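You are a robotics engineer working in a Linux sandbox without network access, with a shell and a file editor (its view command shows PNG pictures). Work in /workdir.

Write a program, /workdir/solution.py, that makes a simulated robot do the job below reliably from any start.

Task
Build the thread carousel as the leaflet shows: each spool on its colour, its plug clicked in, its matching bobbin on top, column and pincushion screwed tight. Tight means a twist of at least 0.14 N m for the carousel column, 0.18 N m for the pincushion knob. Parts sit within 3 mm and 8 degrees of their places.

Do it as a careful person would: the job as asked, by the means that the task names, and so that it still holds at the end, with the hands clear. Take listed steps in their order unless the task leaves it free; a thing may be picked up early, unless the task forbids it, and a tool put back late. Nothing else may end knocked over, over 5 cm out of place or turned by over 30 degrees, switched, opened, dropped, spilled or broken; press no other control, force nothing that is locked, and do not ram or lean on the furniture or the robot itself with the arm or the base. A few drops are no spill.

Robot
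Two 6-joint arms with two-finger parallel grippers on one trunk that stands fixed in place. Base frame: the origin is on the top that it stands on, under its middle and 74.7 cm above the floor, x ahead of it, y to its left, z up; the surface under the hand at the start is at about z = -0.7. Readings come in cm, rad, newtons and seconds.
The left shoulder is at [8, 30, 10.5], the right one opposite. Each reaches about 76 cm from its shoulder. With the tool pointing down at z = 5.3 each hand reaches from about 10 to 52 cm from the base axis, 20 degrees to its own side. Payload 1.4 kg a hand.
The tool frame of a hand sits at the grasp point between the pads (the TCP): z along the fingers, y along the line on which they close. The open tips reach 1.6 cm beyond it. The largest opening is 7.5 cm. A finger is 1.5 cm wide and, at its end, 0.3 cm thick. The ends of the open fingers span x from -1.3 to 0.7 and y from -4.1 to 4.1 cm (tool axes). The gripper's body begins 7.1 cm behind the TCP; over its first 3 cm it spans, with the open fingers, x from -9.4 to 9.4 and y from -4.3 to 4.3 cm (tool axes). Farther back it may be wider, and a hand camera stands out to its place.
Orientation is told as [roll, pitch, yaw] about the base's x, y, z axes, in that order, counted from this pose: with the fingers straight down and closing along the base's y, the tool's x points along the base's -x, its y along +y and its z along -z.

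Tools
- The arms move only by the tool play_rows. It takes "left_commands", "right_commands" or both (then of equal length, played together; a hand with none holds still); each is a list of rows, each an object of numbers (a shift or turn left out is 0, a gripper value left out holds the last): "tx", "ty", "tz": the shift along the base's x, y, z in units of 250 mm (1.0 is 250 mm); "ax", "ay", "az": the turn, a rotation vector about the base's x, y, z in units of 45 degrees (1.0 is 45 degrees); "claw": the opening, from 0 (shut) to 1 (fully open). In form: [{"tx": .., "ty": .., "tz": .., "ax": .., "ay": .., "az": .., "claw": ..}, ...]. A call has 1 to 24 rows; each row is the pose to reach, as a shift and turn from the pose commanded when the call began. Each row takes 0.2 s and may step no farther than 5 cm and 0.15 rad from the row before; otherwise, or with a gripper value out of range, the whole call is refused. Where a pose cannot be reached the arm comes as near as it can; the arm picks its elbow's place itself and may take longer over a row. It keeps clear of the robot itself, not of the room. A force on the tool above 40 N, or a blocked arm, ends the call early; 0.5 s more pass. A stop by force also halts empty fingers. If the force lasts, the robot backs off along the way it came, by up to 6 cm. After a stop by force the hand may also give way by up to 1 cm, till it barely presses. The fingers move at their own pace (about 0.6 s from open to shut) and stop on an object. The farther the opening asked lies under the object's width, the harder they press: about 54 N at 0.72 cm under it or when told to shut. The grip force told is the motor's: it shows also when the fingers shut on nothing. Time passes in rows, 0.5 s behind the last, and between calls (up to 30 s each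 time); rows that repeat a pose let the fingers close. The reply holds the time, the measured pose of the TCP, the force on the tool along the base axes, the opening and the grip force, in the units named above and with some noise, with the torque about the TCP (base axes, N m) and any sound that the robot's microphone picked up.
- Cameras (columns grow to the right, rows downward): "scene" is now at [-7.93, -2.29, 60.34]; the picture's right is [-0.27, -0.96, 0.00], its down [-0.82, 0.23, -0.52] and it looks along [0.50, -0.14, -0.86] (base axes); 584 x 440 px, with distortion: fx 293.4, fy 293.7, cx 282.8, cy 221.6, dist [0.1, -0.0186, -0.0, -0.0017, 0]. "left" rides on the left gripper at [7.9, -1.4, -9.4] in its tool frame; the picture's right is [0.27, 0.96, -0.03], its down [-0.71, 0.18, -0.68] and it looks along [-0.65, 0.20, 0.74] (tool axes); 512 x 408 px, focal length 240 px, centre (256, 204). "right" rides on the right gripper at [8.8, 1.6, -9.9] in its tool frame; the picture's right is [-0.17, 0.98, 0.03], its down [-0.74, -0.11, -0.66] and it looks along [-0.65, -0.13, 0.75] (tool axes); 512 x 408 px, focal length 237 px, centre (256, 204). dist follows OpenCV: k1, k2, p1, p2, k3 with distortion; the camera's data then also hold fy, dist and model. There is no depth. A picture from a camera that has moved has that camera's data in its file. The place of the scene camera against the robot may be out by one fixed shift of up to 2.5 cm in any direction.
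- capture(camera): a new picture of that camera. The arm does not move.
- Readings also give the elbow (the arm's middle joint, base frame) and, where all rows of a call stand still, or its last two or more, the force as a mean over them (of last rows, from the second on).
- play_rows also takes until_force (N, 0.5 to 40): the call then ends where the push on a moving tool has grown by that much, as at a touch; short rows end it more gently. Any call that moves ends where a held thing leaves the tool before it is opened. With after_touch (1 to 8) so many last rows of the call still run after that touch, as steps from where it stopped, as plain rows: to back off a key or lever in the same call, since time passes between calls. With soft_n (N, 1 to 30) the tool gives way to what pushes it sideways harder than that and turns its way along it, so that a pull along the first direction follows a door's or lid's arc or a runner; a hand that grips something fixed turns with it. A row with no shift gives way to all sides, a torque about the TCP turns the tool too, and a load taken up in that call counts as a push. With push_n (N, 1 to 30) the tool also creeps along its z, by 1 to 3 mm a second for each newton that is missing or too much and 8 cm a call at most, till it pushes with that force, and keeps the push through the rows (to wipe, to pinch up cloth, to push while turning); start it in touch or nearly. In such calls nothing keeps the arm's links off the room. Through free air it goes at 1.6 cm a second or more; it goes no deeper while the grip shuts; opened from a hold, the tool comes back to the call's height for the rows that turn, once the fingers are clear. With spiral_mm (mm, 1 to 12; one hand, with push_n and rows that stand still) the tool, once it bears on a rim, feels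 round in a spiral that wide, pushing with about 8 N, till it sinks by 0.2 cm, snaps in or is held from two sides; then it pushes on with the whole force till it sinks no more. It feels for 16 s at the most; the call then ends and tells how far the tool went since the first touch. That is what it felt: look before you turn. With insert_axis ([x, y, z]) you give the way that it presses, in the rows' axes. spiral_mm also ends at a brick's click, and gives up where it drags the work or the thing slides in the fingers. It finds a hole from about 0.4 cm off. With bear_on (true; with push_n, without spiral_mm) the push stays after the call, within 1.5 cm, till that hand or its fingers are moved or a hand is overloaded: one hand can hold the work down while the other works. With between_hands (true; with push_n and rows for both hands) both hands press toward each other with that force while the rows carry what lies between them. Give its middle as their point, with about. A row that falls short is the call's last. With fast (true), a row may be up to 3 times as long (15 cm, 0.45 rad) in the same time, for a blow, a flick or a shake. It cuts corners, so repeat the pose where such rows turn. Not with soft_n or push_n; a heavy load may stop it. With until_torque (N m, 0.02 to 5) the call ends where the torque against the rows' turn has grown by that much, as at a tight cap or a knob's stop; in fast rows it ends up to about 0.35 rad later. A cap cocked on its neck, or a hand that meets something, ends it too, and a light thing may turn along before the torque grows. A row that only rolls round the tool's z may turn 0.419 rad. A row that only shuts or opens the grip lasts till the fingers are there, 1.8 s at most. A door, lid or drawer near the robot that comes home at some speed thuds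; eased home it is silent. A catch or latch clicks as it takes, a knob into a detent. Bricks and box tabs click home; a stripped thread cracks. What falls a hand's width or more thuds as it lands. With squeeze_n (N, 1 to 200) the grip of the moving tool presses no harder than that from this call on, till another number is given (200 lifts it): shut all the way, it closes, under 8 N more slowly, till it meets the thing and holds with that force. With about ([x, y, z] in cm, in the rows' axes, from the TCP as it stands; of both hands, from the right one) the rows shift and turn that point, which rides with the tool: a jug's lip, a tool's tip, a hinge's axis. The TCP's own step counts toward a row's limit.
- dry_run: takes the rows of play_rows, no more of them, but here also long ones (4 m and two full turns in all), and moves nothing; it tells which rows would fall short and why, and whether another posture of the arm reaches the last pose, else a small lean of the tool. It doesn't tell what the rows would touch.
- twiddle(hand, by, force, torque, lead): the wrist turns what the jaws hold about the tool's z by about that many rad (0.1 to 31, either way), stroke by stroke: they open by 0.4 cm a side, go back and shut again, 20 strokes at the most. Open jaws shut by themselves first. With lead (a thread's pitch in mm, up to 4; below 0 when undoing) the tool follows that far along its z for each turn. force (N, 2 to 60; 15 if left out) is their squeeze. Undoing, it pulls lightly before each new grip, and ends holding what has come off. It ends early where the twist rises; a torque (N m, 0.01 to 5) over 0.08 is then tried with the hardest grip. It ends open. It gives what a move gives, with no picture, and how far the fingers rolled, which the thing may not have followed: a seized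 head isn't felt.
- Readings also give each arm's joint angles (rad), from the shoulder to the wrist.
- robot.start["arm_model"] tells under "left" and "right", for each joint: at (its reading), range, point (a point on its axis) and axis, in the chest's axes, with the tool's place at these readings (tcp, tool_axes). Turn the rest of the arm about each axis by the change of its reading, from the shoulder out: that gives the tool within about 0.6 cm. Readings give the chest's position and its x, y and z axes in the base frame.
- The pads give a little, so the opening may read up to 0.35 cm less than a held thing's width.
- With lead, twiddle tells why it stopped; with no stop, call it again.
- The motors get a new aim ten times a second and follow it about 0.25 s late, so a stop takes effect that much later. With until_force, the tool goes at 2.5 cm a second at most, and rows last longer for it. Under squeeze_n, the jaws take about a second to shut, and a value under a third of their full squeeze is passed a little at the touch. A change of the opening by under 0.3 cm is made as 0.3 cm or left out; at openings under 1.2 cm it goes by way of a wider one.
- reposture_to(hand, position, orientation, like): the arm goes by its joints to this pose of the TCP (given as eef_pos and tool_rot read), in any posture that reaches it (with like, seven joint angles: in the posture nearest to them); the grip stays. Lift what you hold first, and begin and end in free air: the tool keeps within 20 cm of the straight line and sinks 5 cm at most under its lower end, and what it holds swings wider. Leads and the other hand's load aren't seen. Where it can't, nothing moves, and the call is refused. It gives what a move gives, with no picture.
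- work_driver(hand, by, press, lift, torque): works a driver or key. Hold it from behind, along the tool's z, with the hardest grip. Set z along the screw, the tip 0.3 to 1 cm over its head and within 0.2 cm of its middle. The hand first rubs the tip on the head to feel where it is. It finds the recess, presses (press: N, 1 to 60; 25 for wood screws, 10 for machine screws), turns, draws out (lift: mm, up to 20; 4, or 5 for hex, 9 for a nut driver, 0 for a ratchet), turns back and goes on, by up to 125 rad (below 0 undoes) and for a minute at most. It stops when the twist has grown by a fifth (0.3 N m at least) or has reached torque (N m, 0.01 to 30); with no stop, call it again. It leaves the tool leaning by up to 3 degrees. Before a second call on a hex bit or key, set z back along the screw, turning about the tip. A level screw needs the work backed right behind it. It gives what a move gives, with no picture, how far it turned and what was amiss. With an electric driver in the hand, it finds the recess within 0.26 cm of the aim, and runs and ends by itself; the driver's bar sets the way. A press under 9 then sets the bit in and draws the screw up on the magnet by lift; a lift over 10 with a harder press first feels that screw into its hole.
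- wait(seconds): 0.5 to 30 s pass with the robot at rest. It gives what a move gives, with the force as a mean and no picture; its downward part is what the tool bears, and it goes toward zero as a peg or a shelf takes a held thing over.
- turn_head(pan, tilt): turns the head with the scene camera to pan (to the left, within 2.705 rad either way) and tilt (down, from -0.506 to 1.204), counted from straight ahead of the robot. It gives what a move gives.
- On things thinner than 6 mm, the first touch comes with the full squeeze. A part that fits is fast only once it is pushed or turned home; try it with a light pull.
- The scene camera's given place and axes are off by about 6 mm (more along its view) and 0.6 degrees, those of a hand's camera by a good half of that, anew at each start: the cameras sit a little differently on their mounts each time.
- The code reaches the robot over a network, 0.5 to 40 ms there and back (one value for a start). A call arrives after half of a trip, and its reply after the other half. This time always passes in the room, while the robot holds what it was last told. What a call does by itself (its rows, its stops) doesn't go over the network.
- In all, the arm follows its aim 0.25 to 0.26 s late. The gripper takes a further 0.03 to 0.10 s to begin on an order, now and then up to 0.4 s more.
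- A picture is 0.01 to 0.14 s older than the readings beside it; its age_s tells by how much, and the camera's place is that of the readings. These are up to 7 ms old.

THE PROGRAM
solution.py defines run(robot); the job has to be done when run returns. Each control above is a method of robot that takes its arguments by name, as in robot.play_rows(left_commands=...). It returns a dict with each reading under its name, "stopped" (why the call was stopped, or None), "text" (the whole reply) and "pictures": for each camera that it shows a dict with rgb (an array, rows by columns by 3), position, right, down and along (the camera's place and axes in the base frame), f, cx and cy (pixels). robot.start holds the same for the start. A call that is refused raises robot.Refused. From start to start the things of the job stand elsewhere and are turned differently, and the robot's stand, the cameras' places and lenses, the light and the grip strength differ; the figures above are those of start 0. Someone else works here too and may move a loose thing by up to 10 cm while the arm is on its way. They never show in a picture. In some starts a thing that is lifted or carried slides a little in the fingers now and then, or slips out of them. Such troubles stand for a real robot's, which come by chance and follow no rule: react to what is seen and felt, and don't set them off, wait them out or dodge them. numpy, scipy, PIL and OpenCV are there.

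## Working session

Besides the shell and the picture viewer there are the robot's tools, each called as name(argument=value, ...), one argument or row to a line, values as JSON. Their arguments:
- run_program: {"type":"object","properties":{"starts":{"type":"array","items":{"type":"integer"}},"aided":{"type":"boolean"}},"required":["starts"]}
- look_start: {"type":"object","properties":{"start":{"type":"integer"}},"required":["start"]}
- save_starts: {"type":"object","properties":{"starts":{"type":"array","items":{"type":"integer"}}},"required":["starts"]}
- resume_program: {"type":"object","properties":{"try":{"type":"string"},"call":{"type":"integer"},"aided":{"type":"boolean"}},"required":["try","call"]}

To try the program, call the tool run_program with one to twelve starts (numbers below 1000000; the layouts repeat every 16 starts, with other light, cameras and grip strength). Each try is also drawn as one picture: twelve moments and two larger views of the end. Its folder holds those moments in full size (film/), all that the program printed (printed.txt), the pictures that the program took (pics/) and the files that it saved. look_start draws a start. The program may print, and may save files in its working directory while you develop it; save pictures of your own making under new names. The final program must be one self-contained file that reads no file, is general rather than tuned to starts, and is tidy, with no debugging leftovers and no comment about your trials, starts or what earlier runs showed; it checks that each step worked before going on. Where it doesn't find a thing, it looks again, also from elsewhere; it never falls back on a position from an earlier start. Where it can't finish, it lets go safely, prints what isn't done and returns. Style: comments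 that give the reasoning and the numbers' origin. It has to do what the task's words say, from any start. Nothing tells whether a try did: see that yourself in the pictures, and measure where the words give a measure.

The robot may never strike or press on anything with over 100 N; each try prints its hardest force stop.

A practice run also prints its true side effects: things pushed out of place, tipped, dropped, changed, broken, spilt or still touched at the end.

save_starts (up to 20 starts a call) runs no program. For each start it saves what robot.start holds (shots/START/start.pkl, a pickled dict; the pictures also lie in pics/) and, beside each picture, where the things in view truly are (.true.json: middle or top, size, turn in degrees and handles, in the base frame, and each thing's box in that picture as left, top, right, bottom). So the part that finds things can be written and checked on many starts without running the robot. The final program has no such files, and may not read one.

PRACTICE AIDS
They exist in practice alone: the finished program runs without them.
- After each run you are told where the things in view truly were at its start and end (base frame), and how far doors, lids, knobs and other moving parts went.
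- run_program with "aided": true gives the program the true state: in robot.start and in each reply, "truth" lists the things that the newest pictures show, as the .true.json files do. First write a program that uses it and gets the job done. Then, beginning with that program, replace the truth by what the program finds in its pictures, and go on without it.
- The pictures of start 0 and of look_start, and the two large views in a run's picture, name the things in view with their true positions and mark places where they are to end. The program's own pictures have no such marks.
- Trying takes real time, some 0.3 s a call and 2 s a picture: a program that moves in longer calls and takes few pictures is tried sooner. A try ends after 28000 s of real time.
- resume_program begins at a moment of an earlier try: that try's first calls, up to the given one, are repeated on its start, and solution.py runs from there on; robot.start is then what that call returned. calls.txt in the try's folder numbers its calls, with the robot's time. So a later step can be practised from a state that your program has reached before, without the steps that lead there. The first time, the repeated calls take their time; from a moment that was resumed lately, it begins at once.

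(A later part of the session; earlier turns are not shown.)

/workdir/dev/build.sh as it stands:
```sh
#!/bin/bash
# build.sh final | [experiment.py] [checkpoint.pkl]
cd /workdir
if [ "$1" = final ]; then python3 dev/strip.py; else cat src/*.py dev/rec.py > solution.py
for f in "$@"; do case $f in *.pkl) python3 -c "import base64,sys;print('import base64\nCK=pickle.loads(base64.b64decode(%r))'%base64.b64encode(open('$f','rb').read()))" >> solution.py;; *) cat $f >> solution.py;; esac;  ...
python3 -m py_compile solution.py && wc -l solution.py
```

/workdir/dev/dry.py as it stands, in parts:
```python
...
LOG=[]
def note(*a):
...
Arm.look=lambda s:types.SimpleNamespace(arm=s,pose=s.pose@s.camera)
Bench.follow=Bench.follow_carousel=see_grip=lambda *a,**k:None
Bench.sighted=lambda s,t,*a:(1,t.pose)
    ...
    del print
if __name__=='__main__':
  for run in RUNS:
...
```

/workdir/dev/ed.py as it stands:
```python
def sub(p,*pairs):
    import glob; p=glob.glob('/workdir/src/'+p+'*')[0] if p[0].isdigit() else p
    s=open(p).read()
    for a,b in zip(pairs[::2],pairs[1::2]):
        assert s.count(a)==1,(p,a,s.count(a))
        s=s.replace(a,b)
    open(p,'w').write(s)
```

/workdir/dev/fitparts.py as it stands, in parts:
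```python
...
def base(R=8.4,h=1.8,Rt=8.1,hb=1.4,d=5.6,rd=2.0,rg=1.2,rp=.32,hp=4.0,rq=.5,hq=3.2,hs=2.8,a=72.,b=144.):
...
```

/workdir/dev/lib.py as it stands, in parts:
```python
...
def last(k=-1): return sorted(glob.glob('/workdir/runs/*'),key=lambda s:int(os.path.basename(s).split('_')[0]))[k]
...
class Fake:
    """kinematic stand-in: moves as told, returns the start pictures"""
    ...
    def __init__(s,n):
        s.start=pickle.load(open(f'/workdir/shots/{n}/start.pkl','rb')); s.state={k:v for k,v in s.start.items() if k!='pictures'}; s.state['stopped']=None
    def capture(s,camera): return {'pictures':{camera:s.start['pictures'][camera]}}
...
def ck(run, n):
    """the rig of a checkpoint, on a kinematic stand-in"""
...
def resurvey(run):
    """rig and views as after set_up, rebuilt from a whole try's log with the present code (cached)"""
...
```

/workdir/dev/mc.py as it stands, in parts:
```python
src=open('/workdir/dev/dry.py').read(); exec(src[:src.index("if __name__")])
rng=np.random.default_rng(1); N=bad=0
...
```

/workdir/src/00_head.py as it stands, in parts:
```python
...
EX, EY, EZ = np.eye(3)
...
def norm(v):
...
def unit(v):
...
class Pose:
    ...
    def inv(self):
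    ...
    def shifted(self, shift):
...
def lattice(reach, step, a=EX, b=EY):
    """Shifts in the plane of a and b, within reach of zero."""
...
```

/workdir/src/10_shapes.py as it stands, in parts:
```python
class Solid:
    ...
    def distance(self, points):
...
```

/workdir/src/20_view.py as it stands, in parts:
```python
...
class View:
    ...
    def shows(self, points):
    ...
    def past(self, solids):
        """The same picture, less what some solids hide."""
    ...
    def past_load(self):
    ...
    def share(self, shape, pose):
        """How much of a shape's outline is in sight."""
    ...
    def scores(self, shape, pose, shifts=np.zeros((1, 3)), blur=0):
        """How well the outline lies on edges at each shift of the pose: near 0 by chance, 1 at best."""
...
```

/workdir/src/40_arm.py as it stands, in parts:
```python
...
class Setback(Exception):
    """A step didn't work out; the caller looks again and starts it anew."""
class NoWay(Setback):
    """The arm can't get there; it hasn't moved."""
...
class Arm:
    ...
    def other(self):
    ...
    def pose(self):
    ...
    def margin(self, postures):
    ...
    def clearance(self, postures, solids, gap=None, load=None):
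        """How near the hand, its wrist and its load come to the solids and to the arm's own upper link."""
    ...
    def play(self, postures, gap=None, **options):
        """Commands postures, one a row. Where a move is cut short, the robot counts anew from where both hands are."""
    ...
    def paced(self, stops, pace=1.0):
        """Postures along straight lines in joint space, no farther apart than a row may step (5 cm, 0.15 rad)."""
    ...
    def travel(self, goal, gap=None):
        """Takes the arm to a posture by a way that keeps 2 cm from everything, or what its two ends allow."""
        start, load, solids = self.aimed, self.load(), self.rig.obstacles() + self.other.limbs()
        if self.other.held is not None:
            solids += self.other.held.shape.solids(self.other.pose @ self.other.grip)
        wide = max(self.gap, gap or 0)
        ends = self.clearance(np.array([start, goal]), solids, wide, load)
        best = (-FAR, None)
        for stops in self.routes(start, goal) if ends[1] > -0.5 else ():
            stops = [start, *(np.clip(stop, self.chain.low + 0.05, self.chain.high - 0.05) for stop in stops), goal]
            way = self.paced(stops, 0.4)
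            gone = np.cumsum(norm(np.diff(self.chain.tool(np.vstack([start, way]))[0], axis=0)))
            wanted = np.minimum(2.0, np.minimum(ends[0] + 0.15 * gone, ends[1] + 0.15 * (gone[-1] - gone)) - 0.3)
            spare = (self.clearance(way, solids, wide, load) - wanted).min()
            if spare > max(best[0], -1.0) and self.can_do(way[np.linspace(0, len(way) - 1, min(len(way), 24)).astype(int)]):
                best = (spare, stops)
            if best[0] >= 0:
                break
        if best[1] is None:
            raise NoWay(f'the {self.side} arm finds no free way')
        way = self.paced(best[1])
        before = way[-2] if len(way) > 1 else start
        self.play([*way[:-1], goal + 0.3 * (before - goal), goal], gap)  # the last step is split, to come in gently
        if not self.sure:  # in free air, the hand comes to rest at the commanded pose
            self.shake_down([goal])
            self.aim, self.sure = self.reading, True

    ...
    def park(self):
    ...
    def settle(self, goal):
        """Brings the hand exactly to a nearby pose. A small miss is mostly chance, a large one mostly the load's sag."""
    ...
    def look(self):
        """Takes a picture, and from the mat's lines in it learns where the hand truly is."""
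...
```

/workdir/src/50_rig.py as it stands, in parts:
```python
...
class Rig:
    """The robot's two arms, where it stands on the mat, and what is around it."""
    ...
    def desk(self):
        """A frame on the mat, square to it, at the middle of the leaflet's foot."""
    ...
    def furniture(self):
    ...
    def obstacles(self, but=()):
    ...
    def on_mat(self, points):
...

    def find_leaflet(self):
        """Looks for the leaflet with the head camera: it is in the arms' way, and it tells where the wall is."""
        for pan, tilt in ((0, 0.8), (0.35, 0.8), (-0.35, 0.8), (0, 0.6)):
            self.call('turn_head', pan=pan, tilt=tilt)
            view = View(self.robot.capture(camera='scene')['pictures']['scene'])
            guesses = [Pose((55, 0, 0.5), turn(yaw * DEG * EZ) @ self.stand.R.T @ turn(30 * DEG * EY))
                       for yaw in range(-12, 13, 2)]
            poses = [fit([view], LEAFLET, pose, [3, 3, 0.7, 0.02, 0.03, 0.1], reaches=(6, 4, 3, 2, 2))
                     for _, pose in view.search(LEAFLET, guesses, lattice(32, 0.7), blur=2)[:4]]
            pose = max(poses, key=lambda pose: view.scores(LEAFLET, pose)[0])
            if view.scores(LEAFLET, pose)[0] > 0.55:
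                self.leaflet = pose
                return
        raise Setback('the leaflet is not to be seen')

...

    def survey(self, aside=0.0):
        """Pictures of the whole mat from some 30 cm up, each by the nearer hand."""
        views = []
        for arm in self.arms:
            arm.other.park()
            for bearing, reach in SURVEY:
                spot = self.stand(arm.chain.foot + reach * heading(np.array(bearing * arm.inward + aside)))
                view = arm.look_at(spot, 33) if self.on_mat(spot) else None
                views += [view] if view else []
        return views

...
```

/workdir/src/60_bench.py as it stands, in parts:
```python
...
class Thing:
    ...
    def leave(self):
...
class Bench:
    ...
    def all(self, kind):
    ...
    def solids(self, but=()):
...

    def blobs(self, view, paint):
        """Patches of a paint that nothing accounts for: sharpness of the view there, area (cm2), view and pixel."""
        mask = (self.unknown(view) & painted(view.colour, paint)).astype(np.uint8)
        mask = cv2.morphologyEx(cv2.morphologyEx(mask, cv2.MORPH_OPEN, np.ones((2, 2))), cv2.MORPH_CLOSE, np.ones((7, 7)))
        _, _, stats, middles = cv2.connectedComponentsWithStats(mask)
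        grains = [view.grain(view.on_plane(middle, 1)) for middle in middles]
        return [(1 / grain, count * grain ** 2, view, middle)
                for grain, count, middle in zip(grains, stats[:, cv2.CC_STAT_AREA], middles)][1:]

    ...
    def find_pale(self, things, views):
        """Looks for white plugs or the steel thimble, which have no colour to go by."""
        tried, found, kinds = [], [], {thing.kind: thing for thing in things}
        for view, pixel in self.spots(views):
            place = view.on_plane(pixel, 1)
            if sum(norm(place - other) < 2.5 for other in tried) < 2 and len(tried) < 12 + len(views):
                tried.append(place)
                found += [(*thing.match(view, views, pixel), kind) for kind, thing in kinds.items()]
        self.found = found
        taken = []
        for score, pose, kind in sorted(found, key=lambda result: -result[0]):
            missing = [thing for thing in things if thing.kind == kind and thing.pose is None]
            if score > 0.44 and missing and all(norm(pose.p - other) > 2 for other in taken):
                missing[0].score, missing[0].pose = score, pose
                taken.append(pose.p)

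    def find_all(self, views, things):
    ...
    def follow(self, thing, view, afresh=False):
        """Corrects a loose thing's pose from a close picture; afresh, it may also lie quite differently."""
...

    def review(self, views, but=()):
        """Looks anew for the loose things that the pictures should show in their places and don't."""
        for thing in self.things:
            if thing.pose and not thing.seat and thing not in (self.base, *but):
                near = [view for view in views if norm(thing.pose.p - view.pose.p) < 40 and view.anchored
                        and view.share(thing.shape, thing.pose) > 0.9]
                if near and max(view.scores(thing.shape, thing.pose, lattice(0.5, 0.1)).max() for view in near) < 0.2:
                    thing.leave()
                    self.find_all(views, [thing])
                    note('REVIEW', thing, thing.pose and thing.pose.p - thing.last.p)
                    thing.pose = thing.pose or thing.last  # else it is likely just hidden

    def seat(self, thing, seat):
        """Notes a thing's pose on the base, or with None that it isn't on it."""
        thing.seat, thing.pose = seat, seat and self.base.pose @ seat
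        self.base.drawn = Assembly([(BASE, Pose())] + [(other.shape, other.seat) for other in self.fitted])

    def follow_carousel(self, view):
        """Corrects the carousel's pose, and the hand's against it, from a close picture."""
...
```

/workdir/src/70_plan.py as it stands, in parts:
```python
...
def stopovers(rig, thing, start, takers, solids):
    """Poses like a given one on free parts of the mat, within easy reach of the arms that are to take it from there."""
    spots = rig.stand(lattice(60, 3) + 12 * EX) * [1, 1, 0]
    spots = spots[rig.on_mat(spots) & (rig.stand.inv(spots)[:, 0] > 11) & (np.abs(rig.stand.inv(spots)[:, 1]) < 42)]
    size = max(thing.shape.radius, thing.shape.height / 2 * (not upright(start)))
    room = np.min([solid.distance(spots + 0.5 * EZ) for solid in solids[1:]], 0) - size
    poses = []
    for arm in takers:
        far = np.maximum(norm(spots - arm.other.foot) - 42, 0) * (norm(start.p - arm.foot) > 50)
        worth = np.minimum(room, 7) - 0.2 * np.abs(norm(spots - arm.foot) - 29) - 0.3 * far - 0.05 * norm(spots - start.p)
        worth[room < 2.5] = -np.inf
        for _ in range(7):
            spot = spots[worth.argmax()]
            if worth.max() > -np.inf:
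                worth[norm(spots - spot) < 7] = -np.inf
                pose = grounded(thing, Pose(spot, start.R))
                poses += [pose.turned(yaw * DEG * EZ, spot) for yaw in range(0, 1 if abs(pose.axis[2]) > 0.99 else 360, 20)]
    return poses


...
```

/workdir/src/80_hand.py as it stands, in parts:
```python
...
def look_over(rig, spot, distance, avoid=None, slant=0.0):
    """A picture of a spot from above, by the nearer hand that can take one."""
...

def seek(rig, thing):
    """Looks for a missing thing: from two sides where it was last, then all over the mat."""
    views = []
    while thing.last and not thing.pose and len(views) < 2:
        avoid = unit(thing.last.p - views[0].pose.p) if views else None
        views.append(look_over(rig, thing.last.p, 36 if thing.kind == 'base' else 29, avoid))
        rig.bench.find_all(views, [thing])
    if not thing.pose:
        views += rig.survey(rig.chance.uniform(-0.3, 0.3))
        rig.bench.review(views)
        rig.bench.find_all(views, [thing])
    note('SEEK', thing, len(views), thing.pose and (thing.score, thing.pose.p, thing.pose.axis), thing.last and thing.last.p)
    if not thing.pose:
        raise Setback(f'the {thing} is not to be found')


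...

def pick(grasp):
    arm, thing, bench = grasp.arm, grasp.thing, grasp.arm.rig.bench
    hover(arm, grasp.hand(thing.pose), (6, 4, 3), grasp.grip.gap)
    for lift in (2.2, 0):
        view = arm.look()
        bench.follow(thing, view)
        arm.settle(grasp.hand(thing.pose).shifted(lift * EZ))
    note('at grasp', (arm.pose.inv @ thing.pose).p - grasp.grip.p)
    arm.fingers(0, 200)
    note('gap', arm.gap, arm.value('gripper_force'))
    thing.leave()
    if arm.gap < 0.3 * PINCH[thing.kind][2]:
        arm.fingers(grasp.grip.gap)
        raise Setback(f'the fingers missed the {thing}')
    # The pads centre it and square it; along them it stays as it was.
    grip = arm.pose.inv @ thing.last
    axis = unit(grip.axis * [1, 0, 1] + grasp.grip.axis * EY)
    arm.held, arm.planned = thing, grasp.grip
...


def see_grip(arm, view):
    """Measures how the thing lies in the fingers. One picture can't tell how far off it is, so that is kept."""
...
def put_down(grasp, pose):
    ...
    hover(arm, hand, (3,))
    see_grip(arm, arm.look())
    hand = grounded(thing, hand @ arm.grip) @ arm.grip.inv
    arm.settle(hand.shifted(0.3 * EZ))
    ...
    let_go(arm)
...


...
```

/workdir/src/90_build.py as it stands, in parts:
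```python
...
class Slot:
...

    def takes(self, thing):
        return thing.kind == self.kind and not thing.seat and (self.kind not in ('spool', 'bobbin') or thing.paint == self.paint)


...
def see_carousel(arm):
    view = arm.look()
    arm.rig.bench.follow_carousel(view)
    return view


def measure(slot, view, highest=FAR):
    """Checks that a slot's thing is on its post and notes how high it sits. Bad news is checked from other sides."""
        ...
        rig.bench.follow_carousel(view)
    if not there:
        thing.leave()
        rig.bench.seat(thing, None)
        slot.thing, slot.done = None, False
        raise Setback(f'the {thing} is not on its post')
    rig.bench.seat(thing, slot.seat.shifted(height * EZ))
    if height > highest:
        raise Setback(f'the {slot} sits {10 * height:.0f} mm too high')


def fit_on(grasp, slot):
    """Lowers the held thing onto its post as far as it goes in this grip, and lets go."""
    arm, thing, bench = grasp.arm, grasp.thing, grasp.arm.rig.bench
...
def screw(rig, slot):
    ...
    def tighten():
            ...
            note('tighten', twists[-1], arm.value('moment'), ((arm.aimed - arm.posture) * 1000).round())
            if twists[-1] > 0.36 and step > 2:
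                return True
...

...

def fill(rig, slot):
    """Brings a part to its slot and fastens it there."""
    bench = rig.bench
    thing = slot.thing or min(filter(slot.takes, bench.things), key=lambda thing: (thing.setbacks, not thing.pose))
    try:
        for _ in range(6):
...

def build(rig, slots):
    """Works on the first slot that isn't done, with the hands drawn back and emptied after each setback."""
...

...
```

```bash
cd /workdir && cat > tmp/p.py <<'EOF'
exec(open('dev/ed.py').read())
sub('40', """        wide = max(self.gap, gap or 0)
        ends = self.clearance(np.array([start, goal]), solids, wide, load)""", """        ends = self.clearance(np.array([start, goal]), solids, gap, load)""",
"self.clearance(way, solids, wide, load)", "self.clearance(way, solids, gap, load)",
"""        way = self.paced(best[1])
        before = way[-2] if len(way) > 1 else start
        self.play([*way[:-1], goal + 0.3 * (before - goal), goal], gap)  # the last step is split, to come in gently
""", """        way = [start] * (2 if gap and abs(gap - self.gap) > 0.3 else 1) + list(self.paced(best[1]))  # the fingers go first
        self.play([*way[:-1], goal + 0.3 * (way[-2] - goal), goal], gap)  # the last step is split, to come in gently
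""")
s=open('src/80_hand.py').read()
a,b=s.index('def seek('),s.index('def pick(')
s=s[:a]+'''def seek(rig, thing, views=()):
    """Looks for a missing thing, each time where it is likeliest: near its last place, and where no picture shows the mat."""
    bench, spots, views = rig.bench, rig.mat_spots(), list(views)
    odds = 0.002 + 1 / (1 + (norm(spots - thing.last.p) / 11) ** 5) if thing.last else np.ones(len(spots))
    near = np.exp(-(norm(spots[:, None] - spots) / 8) ** 2)
    for view in views:
        odds[bench.covered(spots, view)] *= 0.15
    for k in range(20):
        best = (near @ odds).argmax()
        odds *= 1 - 0.5 * near[best]  # also if the spot can't be seen
        rays = sorted((spots[best] - view.pose.p for view in views), key=norm)
        with contextlib.suppress(NoWay):
            views.append(look_over(rig, spots[best], 36 if thing is bench.base else 29, unit(rays[0]) if rays else None))
            odds[bench.covered(spots, views[-1])] *= 0.15
            bench.review(views[-1:])
            bench.find_all(views[-1:], [thing])
        if thing.pose:
            note('SEEK', thing, k + 1, thing.score, thing.pose.p, thing.pose.axis, thing.last and thing.last.p)
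            return views
    raise Setback(f'the {thing} is not to be found')


def hover(arm, pose, heights, gap=None):
    """Travels to above a pose, at the first of the heights that is in reach and free. The other arm makes way first."""
    postures = arm.postures([pose.shifted(height * EZ) for height in heights])
    able = arm.margin(postures) > 0.03
    if not able.any():
        raise NoWay(f'the {arm.side} arm does not reach there')
    arm.other.park()
    arm.travel(postures[able][np.minimum(arm.clearance(postures[able], arm.rig.obstacles(), gap), 0.8).argmax()], gap)


'''+s[b:]
open('src/80_hand.py','w').write(s)
sub('50', "def survey(self, aside=0.0):", "def survey(self):", "bearing * arm.inward + aside", "bearing * arm.inward",
"""    def find_leaflet(self):""", """    def mat_spots(self):
        \"\"\"Points 3 cm apart on the part of the mat that is before the robot and in its reach.\"\"\"
        spots = self.stand(lattice(66, 3) + 69 * EX) * [1, 1, 0]
        reach = np.min([norm(spots - arm.foot) for arm in self.arms], 0)
        free = np.min([solid.distance(spots) for solid in self.furniture()], 0)
        behind = (self.desk.inv(spots)[:, 0] > 0) & (np.abs(self.desk.inv(spots)[:, 1]) < 21)
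        return spots[self.on_mat(spots) & (reach < 62) & (free > 1.5) & ~behind]

    def find_leaflet(self):""")
sub('60', """        taken = []
        for score""", """        for score""", """            if score > 0.44 and missing and all(norm(pose.p - other) > 2 for other in taken):
                missing[0].score, missing[0].pose = score, pose
                taken.append(pose.p)
""", """            if score > 0.44 and missing and all(solid.distance(pose.p) > 0.3 for solid in self.solids()):
                missing[0].score, missing[0].pose = score, pose
""", """    def blobs(self, view, paint):""", """    def covered(self, spots, view):
        \"\"\"Which spots of the mat a picture shows from near enough, with room round each for a small thing.\"\"\"
        around = spots[:, None] + lattice(1.8, 1.8) + EZ
        shown = view.past(self.solids()).shows(around.reshape(-1, 3)).reshape(len(spots), -1)
        return shown.all(1) & (norm(spots - view.pose.p) < 42)

    def blobs(self, view, paint):""")
sub('70', """    spots = rig.stand(lattice(60, 3) + 12 * EX) * [1, 1, 0]
    spots = spots[rig.on_mat(spots) & (rig.stand.inv(spots)[:, 0] > 11)""", """    spots = rig.mat_spots()
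    spots = spots[(rig.stand.inv(spots)[:, 0] > 11)""")
sub('90', """                    seek(rig, thing)
        if not rig.bench.base""", """                    views = seek(rig, thing, views)
        if not rig.bench.base""")
EOF
python3 tmp/p.py; grep -n -A4 'def lattice' src/00_head.py; cat > tmp/a.py <<'EOF'
src=open('/workdir/dev/dry.py').read(); exec(src[:src.index("if __name__")])
CAMS=[[a.camera for a in Rig(Fake(int(n))).arms] for n in os.listdir('/workdir/shots')]
for cams in CAMS[int(sys.argv[1]):14:2]:
    rig,slots=ck('028_start45',604); LOG.clear()
    for a,c in zip(rig.arms,cams): a.camera,a.shapes=c,{}
    for t in rig.bench.things: t.setbacks=0
    try: build(rig,slots[:9]); rig.arms[1].travel(rig.arms[1].rest)
    except Exception as e: LOG.append(repr(e))
    print(cams[1].p,*LOG)
EOF
(python3 tmp/a.py 0 > tmp/o1 2>&1 & python3 tmp/a.py 1 > tmp/o2 2>&1; wait); cat tmp/o1 tmp/o2 | grep -v ^Setb | cut -c1-250
```

```text
86:def lattice(reach, step, a=EX, b=EY):
87-    """Shifts in the plane of a and b, within reach of zero."""
88-    ticks = np.arange(-int(reach / step), int(reach / step) + 1) * step
89-    u, v = (m.reshape(-1, 1) for m in np.meshgrid(ticks, ticks))
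90-    shifts = u * a + v * b
[ 7.9   1.76 -9.63] pl5.6r111s78>(2.4,1.9) pl2.1r60 !!the blue plug sits 4 mm too high!! !!the blue plug sits 4 mm too high!! !!the blue plug sits 4 mm too high!! !!the blue plug sits 4 mm too high!! !!the blue plug sits 4 mm too high!! !!the blue pl
[ 7.8   2.06 -9.81] pl5.5r111s78>(2.4,1.9) pl2.0r60 !!the blue plug sits 4 mm too high!! !!the blue plug sits 4 mm too high!! !!the blue plug sits 4 mm too high!! !!the blue plug sits 4 mm too high!! !!the blue plug sits 4 mm too high!! !!the blue pl
[ 7.6   2.05 -9.6 ] pl5.5r111s78>(2.4,1.9) pl2.0r60 !!the blue plug sits 4 mm too high!! !!the blue plug sits 4 mm too high!! !!the blue plug sits 4 mm too high!! !!the blue plug sits 4 mm too high!! !!the blue plug sits 4 mm too high!! !!the blue pl
[ 8.29  2.21 -9.56] pl5.4r111s78>(2.4,1.9) pl1.9r60 !!the blue plug sits 4 mm too high!! !!the blue plug sits 4 mm too high!! !!the blue plug sits 4 mm too high!! !!the blue plug sits 4 mm too high!! !!the blue plug sits 4 mm too high!! !!the blue pl
[ 8.28  1.49 -9.62] pl5.6r111s78>(2.7,2.0) pl1.9r60 !!the blue plug sits 4 mm too high!! !!the blue plug sits 4 mm too high!! !!the blue plug sits 4 mm too high!! !!the blue plug sits 4 mm too high!! !!the blue plug sits 4 mm too high!! !!the blue pl
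[ 8.06  1.66 -9.59] pl5.5r111s78>(2.4,1.9) pl2.0r60 !!the blue plug sits 4 mm too high!! !!the blue plug sits 4 mm too high!! !!the blue plug sits 4 mm too high!! !!the blue plug sits 4 mm too high!! !!the blue plug sits 4 mm too high!! !!the blue pl
[ 8.14  2.24 -9.23] pl5.5r111s78>(2.4,1.9) pl2.0r60 !!the blue plug sits 4 mm too high!! !!the blue plug sits 4 mm too high!! !!the blue plug sits 4 mm too high!! !!the blue plug sits 4 mm too high!! !!the blue plug sits 4 mm too high!! !!the blue pl
[ 8.14  2.2  -9.78] pl5.5r111s78>(2.4,1.9) pl2.0r60 !!the blue plug sits 4 mm too high!! !!the blue plug sits 4 mm too high!! !!the blue plug sits 4 mm too high!! !!the blue plug sits 4 mm too high!! !!the blue plug sits 4 mm too high!! !!the blue pl
[ 7.63  1.27 -9.34] pl5.6r116s68>(2.7,2.0) pl1.8r60 !!the blue plug sits 4 mm too high!! !!the blue plug sits 4 mm too high!! !!the blue plug sits 4 mm too high!! !!the blue plug sits 4 mm too high!! !!the blue plug sits 4 mm too high!! !!the blue pl
[ 7.7   1.36 -9.37] pl5.7r116s68>(2.7,2.0) pl1.9r60 !!the blue plug sits 4 mm too high!! !!the blue plug sits 4 mm too high!! !!the blue plug sits 4 mm too high!! !!the blue plug sits 4 mm too high!! !!the blue plug sits 4 mm too high!! !!the blue pl
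[ 7.7   1.45 -9.58] pl5.8r111s78>(2.5,2.0) pl2.2r60 !!the blue plug sits 4 mm too high!! !!the blue plug sits 4 mm too high!! !!the blue plug sits 4 mm too high!! !!the blue plug sits 4 mm too high!! !!the blue plug sits 4 mm too high!! !!the blue pl
[ 7.78  2.01 -9.46] pl5.6r111s78>(2.4,1.9) pl2.1r60 !!the blue plug sits 4 mm too high!! !!the blue plug sits 4 mm too high!! !!the blue plug sits 4 mm too high!! !!the blue plug sits 4 mm too high!! !!the blue plug sits 4 mm too high!! !!the blue pl
[ 7.96  2.1  -9.32] pl5.8r111s78>(2.4,1.9) pl2.3r60 !!the blue plug sits 4 mm too high!! !!the blue plug sits 4 mm too high!! !!the blue plug sits 4 mm too high!! !!the blue plug sits 4 mm too high!! !!the blue plug sits 4 mm too high!! !!the blue pl
[ 8.64  2.14 -9.78] pl5.5r111s78>(2.4,2.0) pl2.0r60 !!the blue plug sits 4 mm too high!! !!the blue plug sits 4 mm too high!! !!the blue plug sits 4 mm too high!! !!the blue plug sits 4 mm too high!! !!the blue plug sits 4 mm too high!! !!the blue pl
```

```bash
cd /workdir && for f in runs/02[678]_*/notes.txt; do awk '/tighten/{printf "%.2f ", $4; t=1; next} {if(t){printf "| "; t=0}} END{print ""}' $f; done | sed 's/0\././g'; grep -h -o "'heard': '[^']*'" runs/02[678]_*/notes.txt | sort | uniq -c; grep -h -A1 "thud" runs/02[678]_*/notes.txt | cut -c1-100 | head
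```

```text
.17 .44 .62 | .09 .15 .10 .16 .17 .22 .21 | .24 .33 .36 | 

.19 .44 .68 | 
.21 .46 .65 | .24 .36 .40 | 
.18 .28 .46 | 
.20 .45 .62 | 
.29 .43 .54 | .06 .07 .07 .04 .07 .06 .05 | .23 .31 .38 | 
.10 .36 .35 .33 .36 | .18 .28 .31 .49 | .03 .01 -.01 -.01 -.01 .05 .01 | .17 .36 .40 | .17 .23 .35 .43 | .21 .28 .31 .36 .44 | .19 .29 .42 | 
.33 .52 .61 | .07 .05 .03 .04 .06 -.00 .05 | .16 .36 .42 | 
.24 .44 .60 | .01 -.00 -.00 -.02 .01 .00 -.01 | .03 .03 .05 .06 .03 .02 .03 | .26 .33 .37 | 
.30 .54 .52 | 
     34 'heard': 'snap'
```

```bash
cd /workdir && cat > tmp/p.py <<'EOF'
exec(open('dev/ed.py').read())
sub('90', "twists[-1] > 0.36 and step > 2", "twists[-1] > 0.36 and step > 1",
"""    if not there:
        thing.leave()
        rig.bench.seat(thing, None)
        slot.thing, slot.done = None, False
        raise Setback(f'the {thing} is not on its post')
    rig.bench.seat(thing, slot.seat.shifted(height * EZ))
    if height > highest:
        raise Setback(f'the {slot} sits {10 * height:.0f} mm too high')
""", """    if not there:
        slot.vacate(rig.bench)
        raise Setback(f'the {thing} is not on its post')
    rig.bench.seat(thing, slot.seat.shifted(height * EZ))
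    if height > highest:
        if not slot.short:  # it has stuck on the way down, so it is to be taken off and put on again
            slot.vacate(rig.bench)
            thing.pose = thing.last
        slot.done = False
        raise Setback(f'the {slot} sits {10 * height:.0f} mm too high')
    return view
""", """    def takes(self, thing):""", """    def vacate(self, bench):
        self.thing.leave()
        bench.seat(self.thing, None)
        self.thing, self.done = None, False

    def takes(self, thing):""",
"""def build(rig, slots):""", """def inspect(rig, slots):
    \"\"\"A last look at the top part of each stack, which can only be right if those under it are.\"\"\"
    view = look_over(rig, rig.bench.base.pose(6 * EZ), 24, slant=0.7)
    rig.bench.follow_carousel(view)
    for slot in slots:
        if not any(other.under is slot for other in slots):
            view = measure(slot, view, 0.35)


def build(rig, slots):""", """            fill(rig, slot)
            upset = False
""", """            fill(rig, slot)
            upset = False
            if all(slot.done for slot in slots):
                inspect(rig, slots)
""")
s=open('src/60_bench.py').read()
a,b=s.index('    def review('),s.index('    def seat(')
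s=s[:a]+'''    def review(self, view):
        """Looks anew for the loose things that a picture should show in their places and doesn't. Gives those that moved."""
        moved = []
        for thing in self.things[1:] if view.anchored else ():
            if thing.pose and not thing.seat and norm(thing.pose.p - view.pose.p) < 36 and view.share(thing.shape, thing.pose) > 0.9:
                clear = view.past_load().past(self.solids([thing])).share(thing.shape, thing.pose) > 0.9
                if clear and view.scores(thing.shape, thing.pose, lattice(0.6, 0.1)).max() < 0.2:
                    thing.leave()
                    self.find_all([view], [thing])
                    note('REVIEW', thing, thing.pose and thing.pose.p - thing.last.p)
                    moved += [thing] if thing.pose else []
                    thing.pose = thing.pose or thing.last  # it is sought when its turn comes
        return moved

'''+s[b:]
open('src/60_bench.py','w').write(s)
sub('80', "bench.review(views[-1:])", "bench.review(views[-1])",
"""def pick(grasp):""", """def look_round(arm):
    \"\"\"A picture before the hand goes down, to see that the things round it still stand where the plan has them.\"\"\"
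    view = arm.look()
    for thing in arm.rig.bench.review(view):
        raise Setback(f'the {thing} has been moved')
    return view


def pick(grasp):""", """        view = arm.look()
        bench.follow(thing, view)
        arm.settle(grasp""", """        bench.follow(thing, look_round(arm) if lift else arm.look())
        arm.settle(grasp""", "    see_grip(arm, arm.look())\n", "    see_grip(arm, look_round(arm))\n")
EOF
python3 tmp/p.py; sed -i 's/^Bench.follow=Bench.follow_carousel/Bench.review=lambda *a:[]\nBench.follow=Bench.follow_carousel/' dev/dry.py; cat > tmp/a.py <<'EOF'
exec(open('/workdir/dev/lib.py').read())
for run in ('028_start45','028_start20'):
    rig,views,T=resurvey(run); B=rig.bench; B.find_all(views,B.things); S=rig.mat_spots(); t0=time.time()
    c=sum(B.covered(S,v) for v in views); print(len(S),np.bincount(c),time.time()-t0)
    L=np.round(rig.stand.inv(S)/3).astype(int)
    for x in range(21,0,-1): print(''.join((lambda m:' ' if not m.any() else '#.'[int(c[m][0]>0)])((L[:,0]==x)&(L[:,1]==y)) for y in range(22,-23,-1)))
    print([B.review(v) for v in views])
EOF
(python3 dev/dry.py 6 > tmp/o1 2>&1 & python3 tmp/a.py > tmp/o2 2>&1; wait); cat tmp/o1 tmp/o2 | cut -c1-300
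```

```text
L6 rygb 856s cpu33 co3.2r90> co1.9l60 Sl-10/205 sp1.2l0 sp1.6l-10 sp1.3l0 sp2.0l-30 pl3.8r80> pl2.5l60 pl4.4r-100> pl3.0r60 pl4.0r90> pl2.8l60 pl2.2l60 bo1.1l-20 bo1.0l-20 bo1.3l-10 bo1.1l-20 th1.5l-30 di2.0r-10> di1.0l-20 kn0.9l-20 Sl-10/150
596 [ 86 205 216  89] 0.09469294548034668
     ...........               .....#....    
     ...........               ...........   
     ...........               ...........   
     ...........               ...........   
     .....................................   
    ....#.................................   
    ...##.....#.........#...........###...   
    .........###........#.#...#...........   
    ..........#....##....#.#.###..........   
    ...............#...###...###..........   
    .....................#....##......#..    
     ....................#.....#........     
      .#.............###......###......      
      .#..............##.....###....###      
       ........##............###...###       
         ......##...........####..##         
          ...................######          
           ...............##...###           
                 .........##                 
                 #.... ....#                 
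                                             
[[], [], [], [], [], [], [], [], [], [], [], [], []]
580 [100 226 140  69  35  10] 0.0866246223449707
     ............              .....#....    
     ............               ...........  
     ...........                ...........  
     ...........                ..........#  
     ...........               #..........#  
     ..........#........##..........##.....  
     .........###......##...........###....  
     ..........#.......##.................   
     ...................#.................   
     ............##..##.#......#..........   
     ......#.....##...#......###.........    
     .....###.........#.....####........     
      ....##...........#.#...#####.....      
      .................##....#####...##      
       .......................####..##       
         ..........#..........####.#         
          ####....###......#...####          
           ###.....#......##...###           
                 .........##                 
                 ..... ....#                 
                                             
[[], [], [], [], [], [], [], [], [], [], [], [], []]
```

```bash
cd /workdir && dev/build.sh; df -h /workdir | tail -1; du -sh runs
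```

```text
2214 solution.py
/dev/vda        252G  5.0G   77G   7% /
3.4G	runs
```

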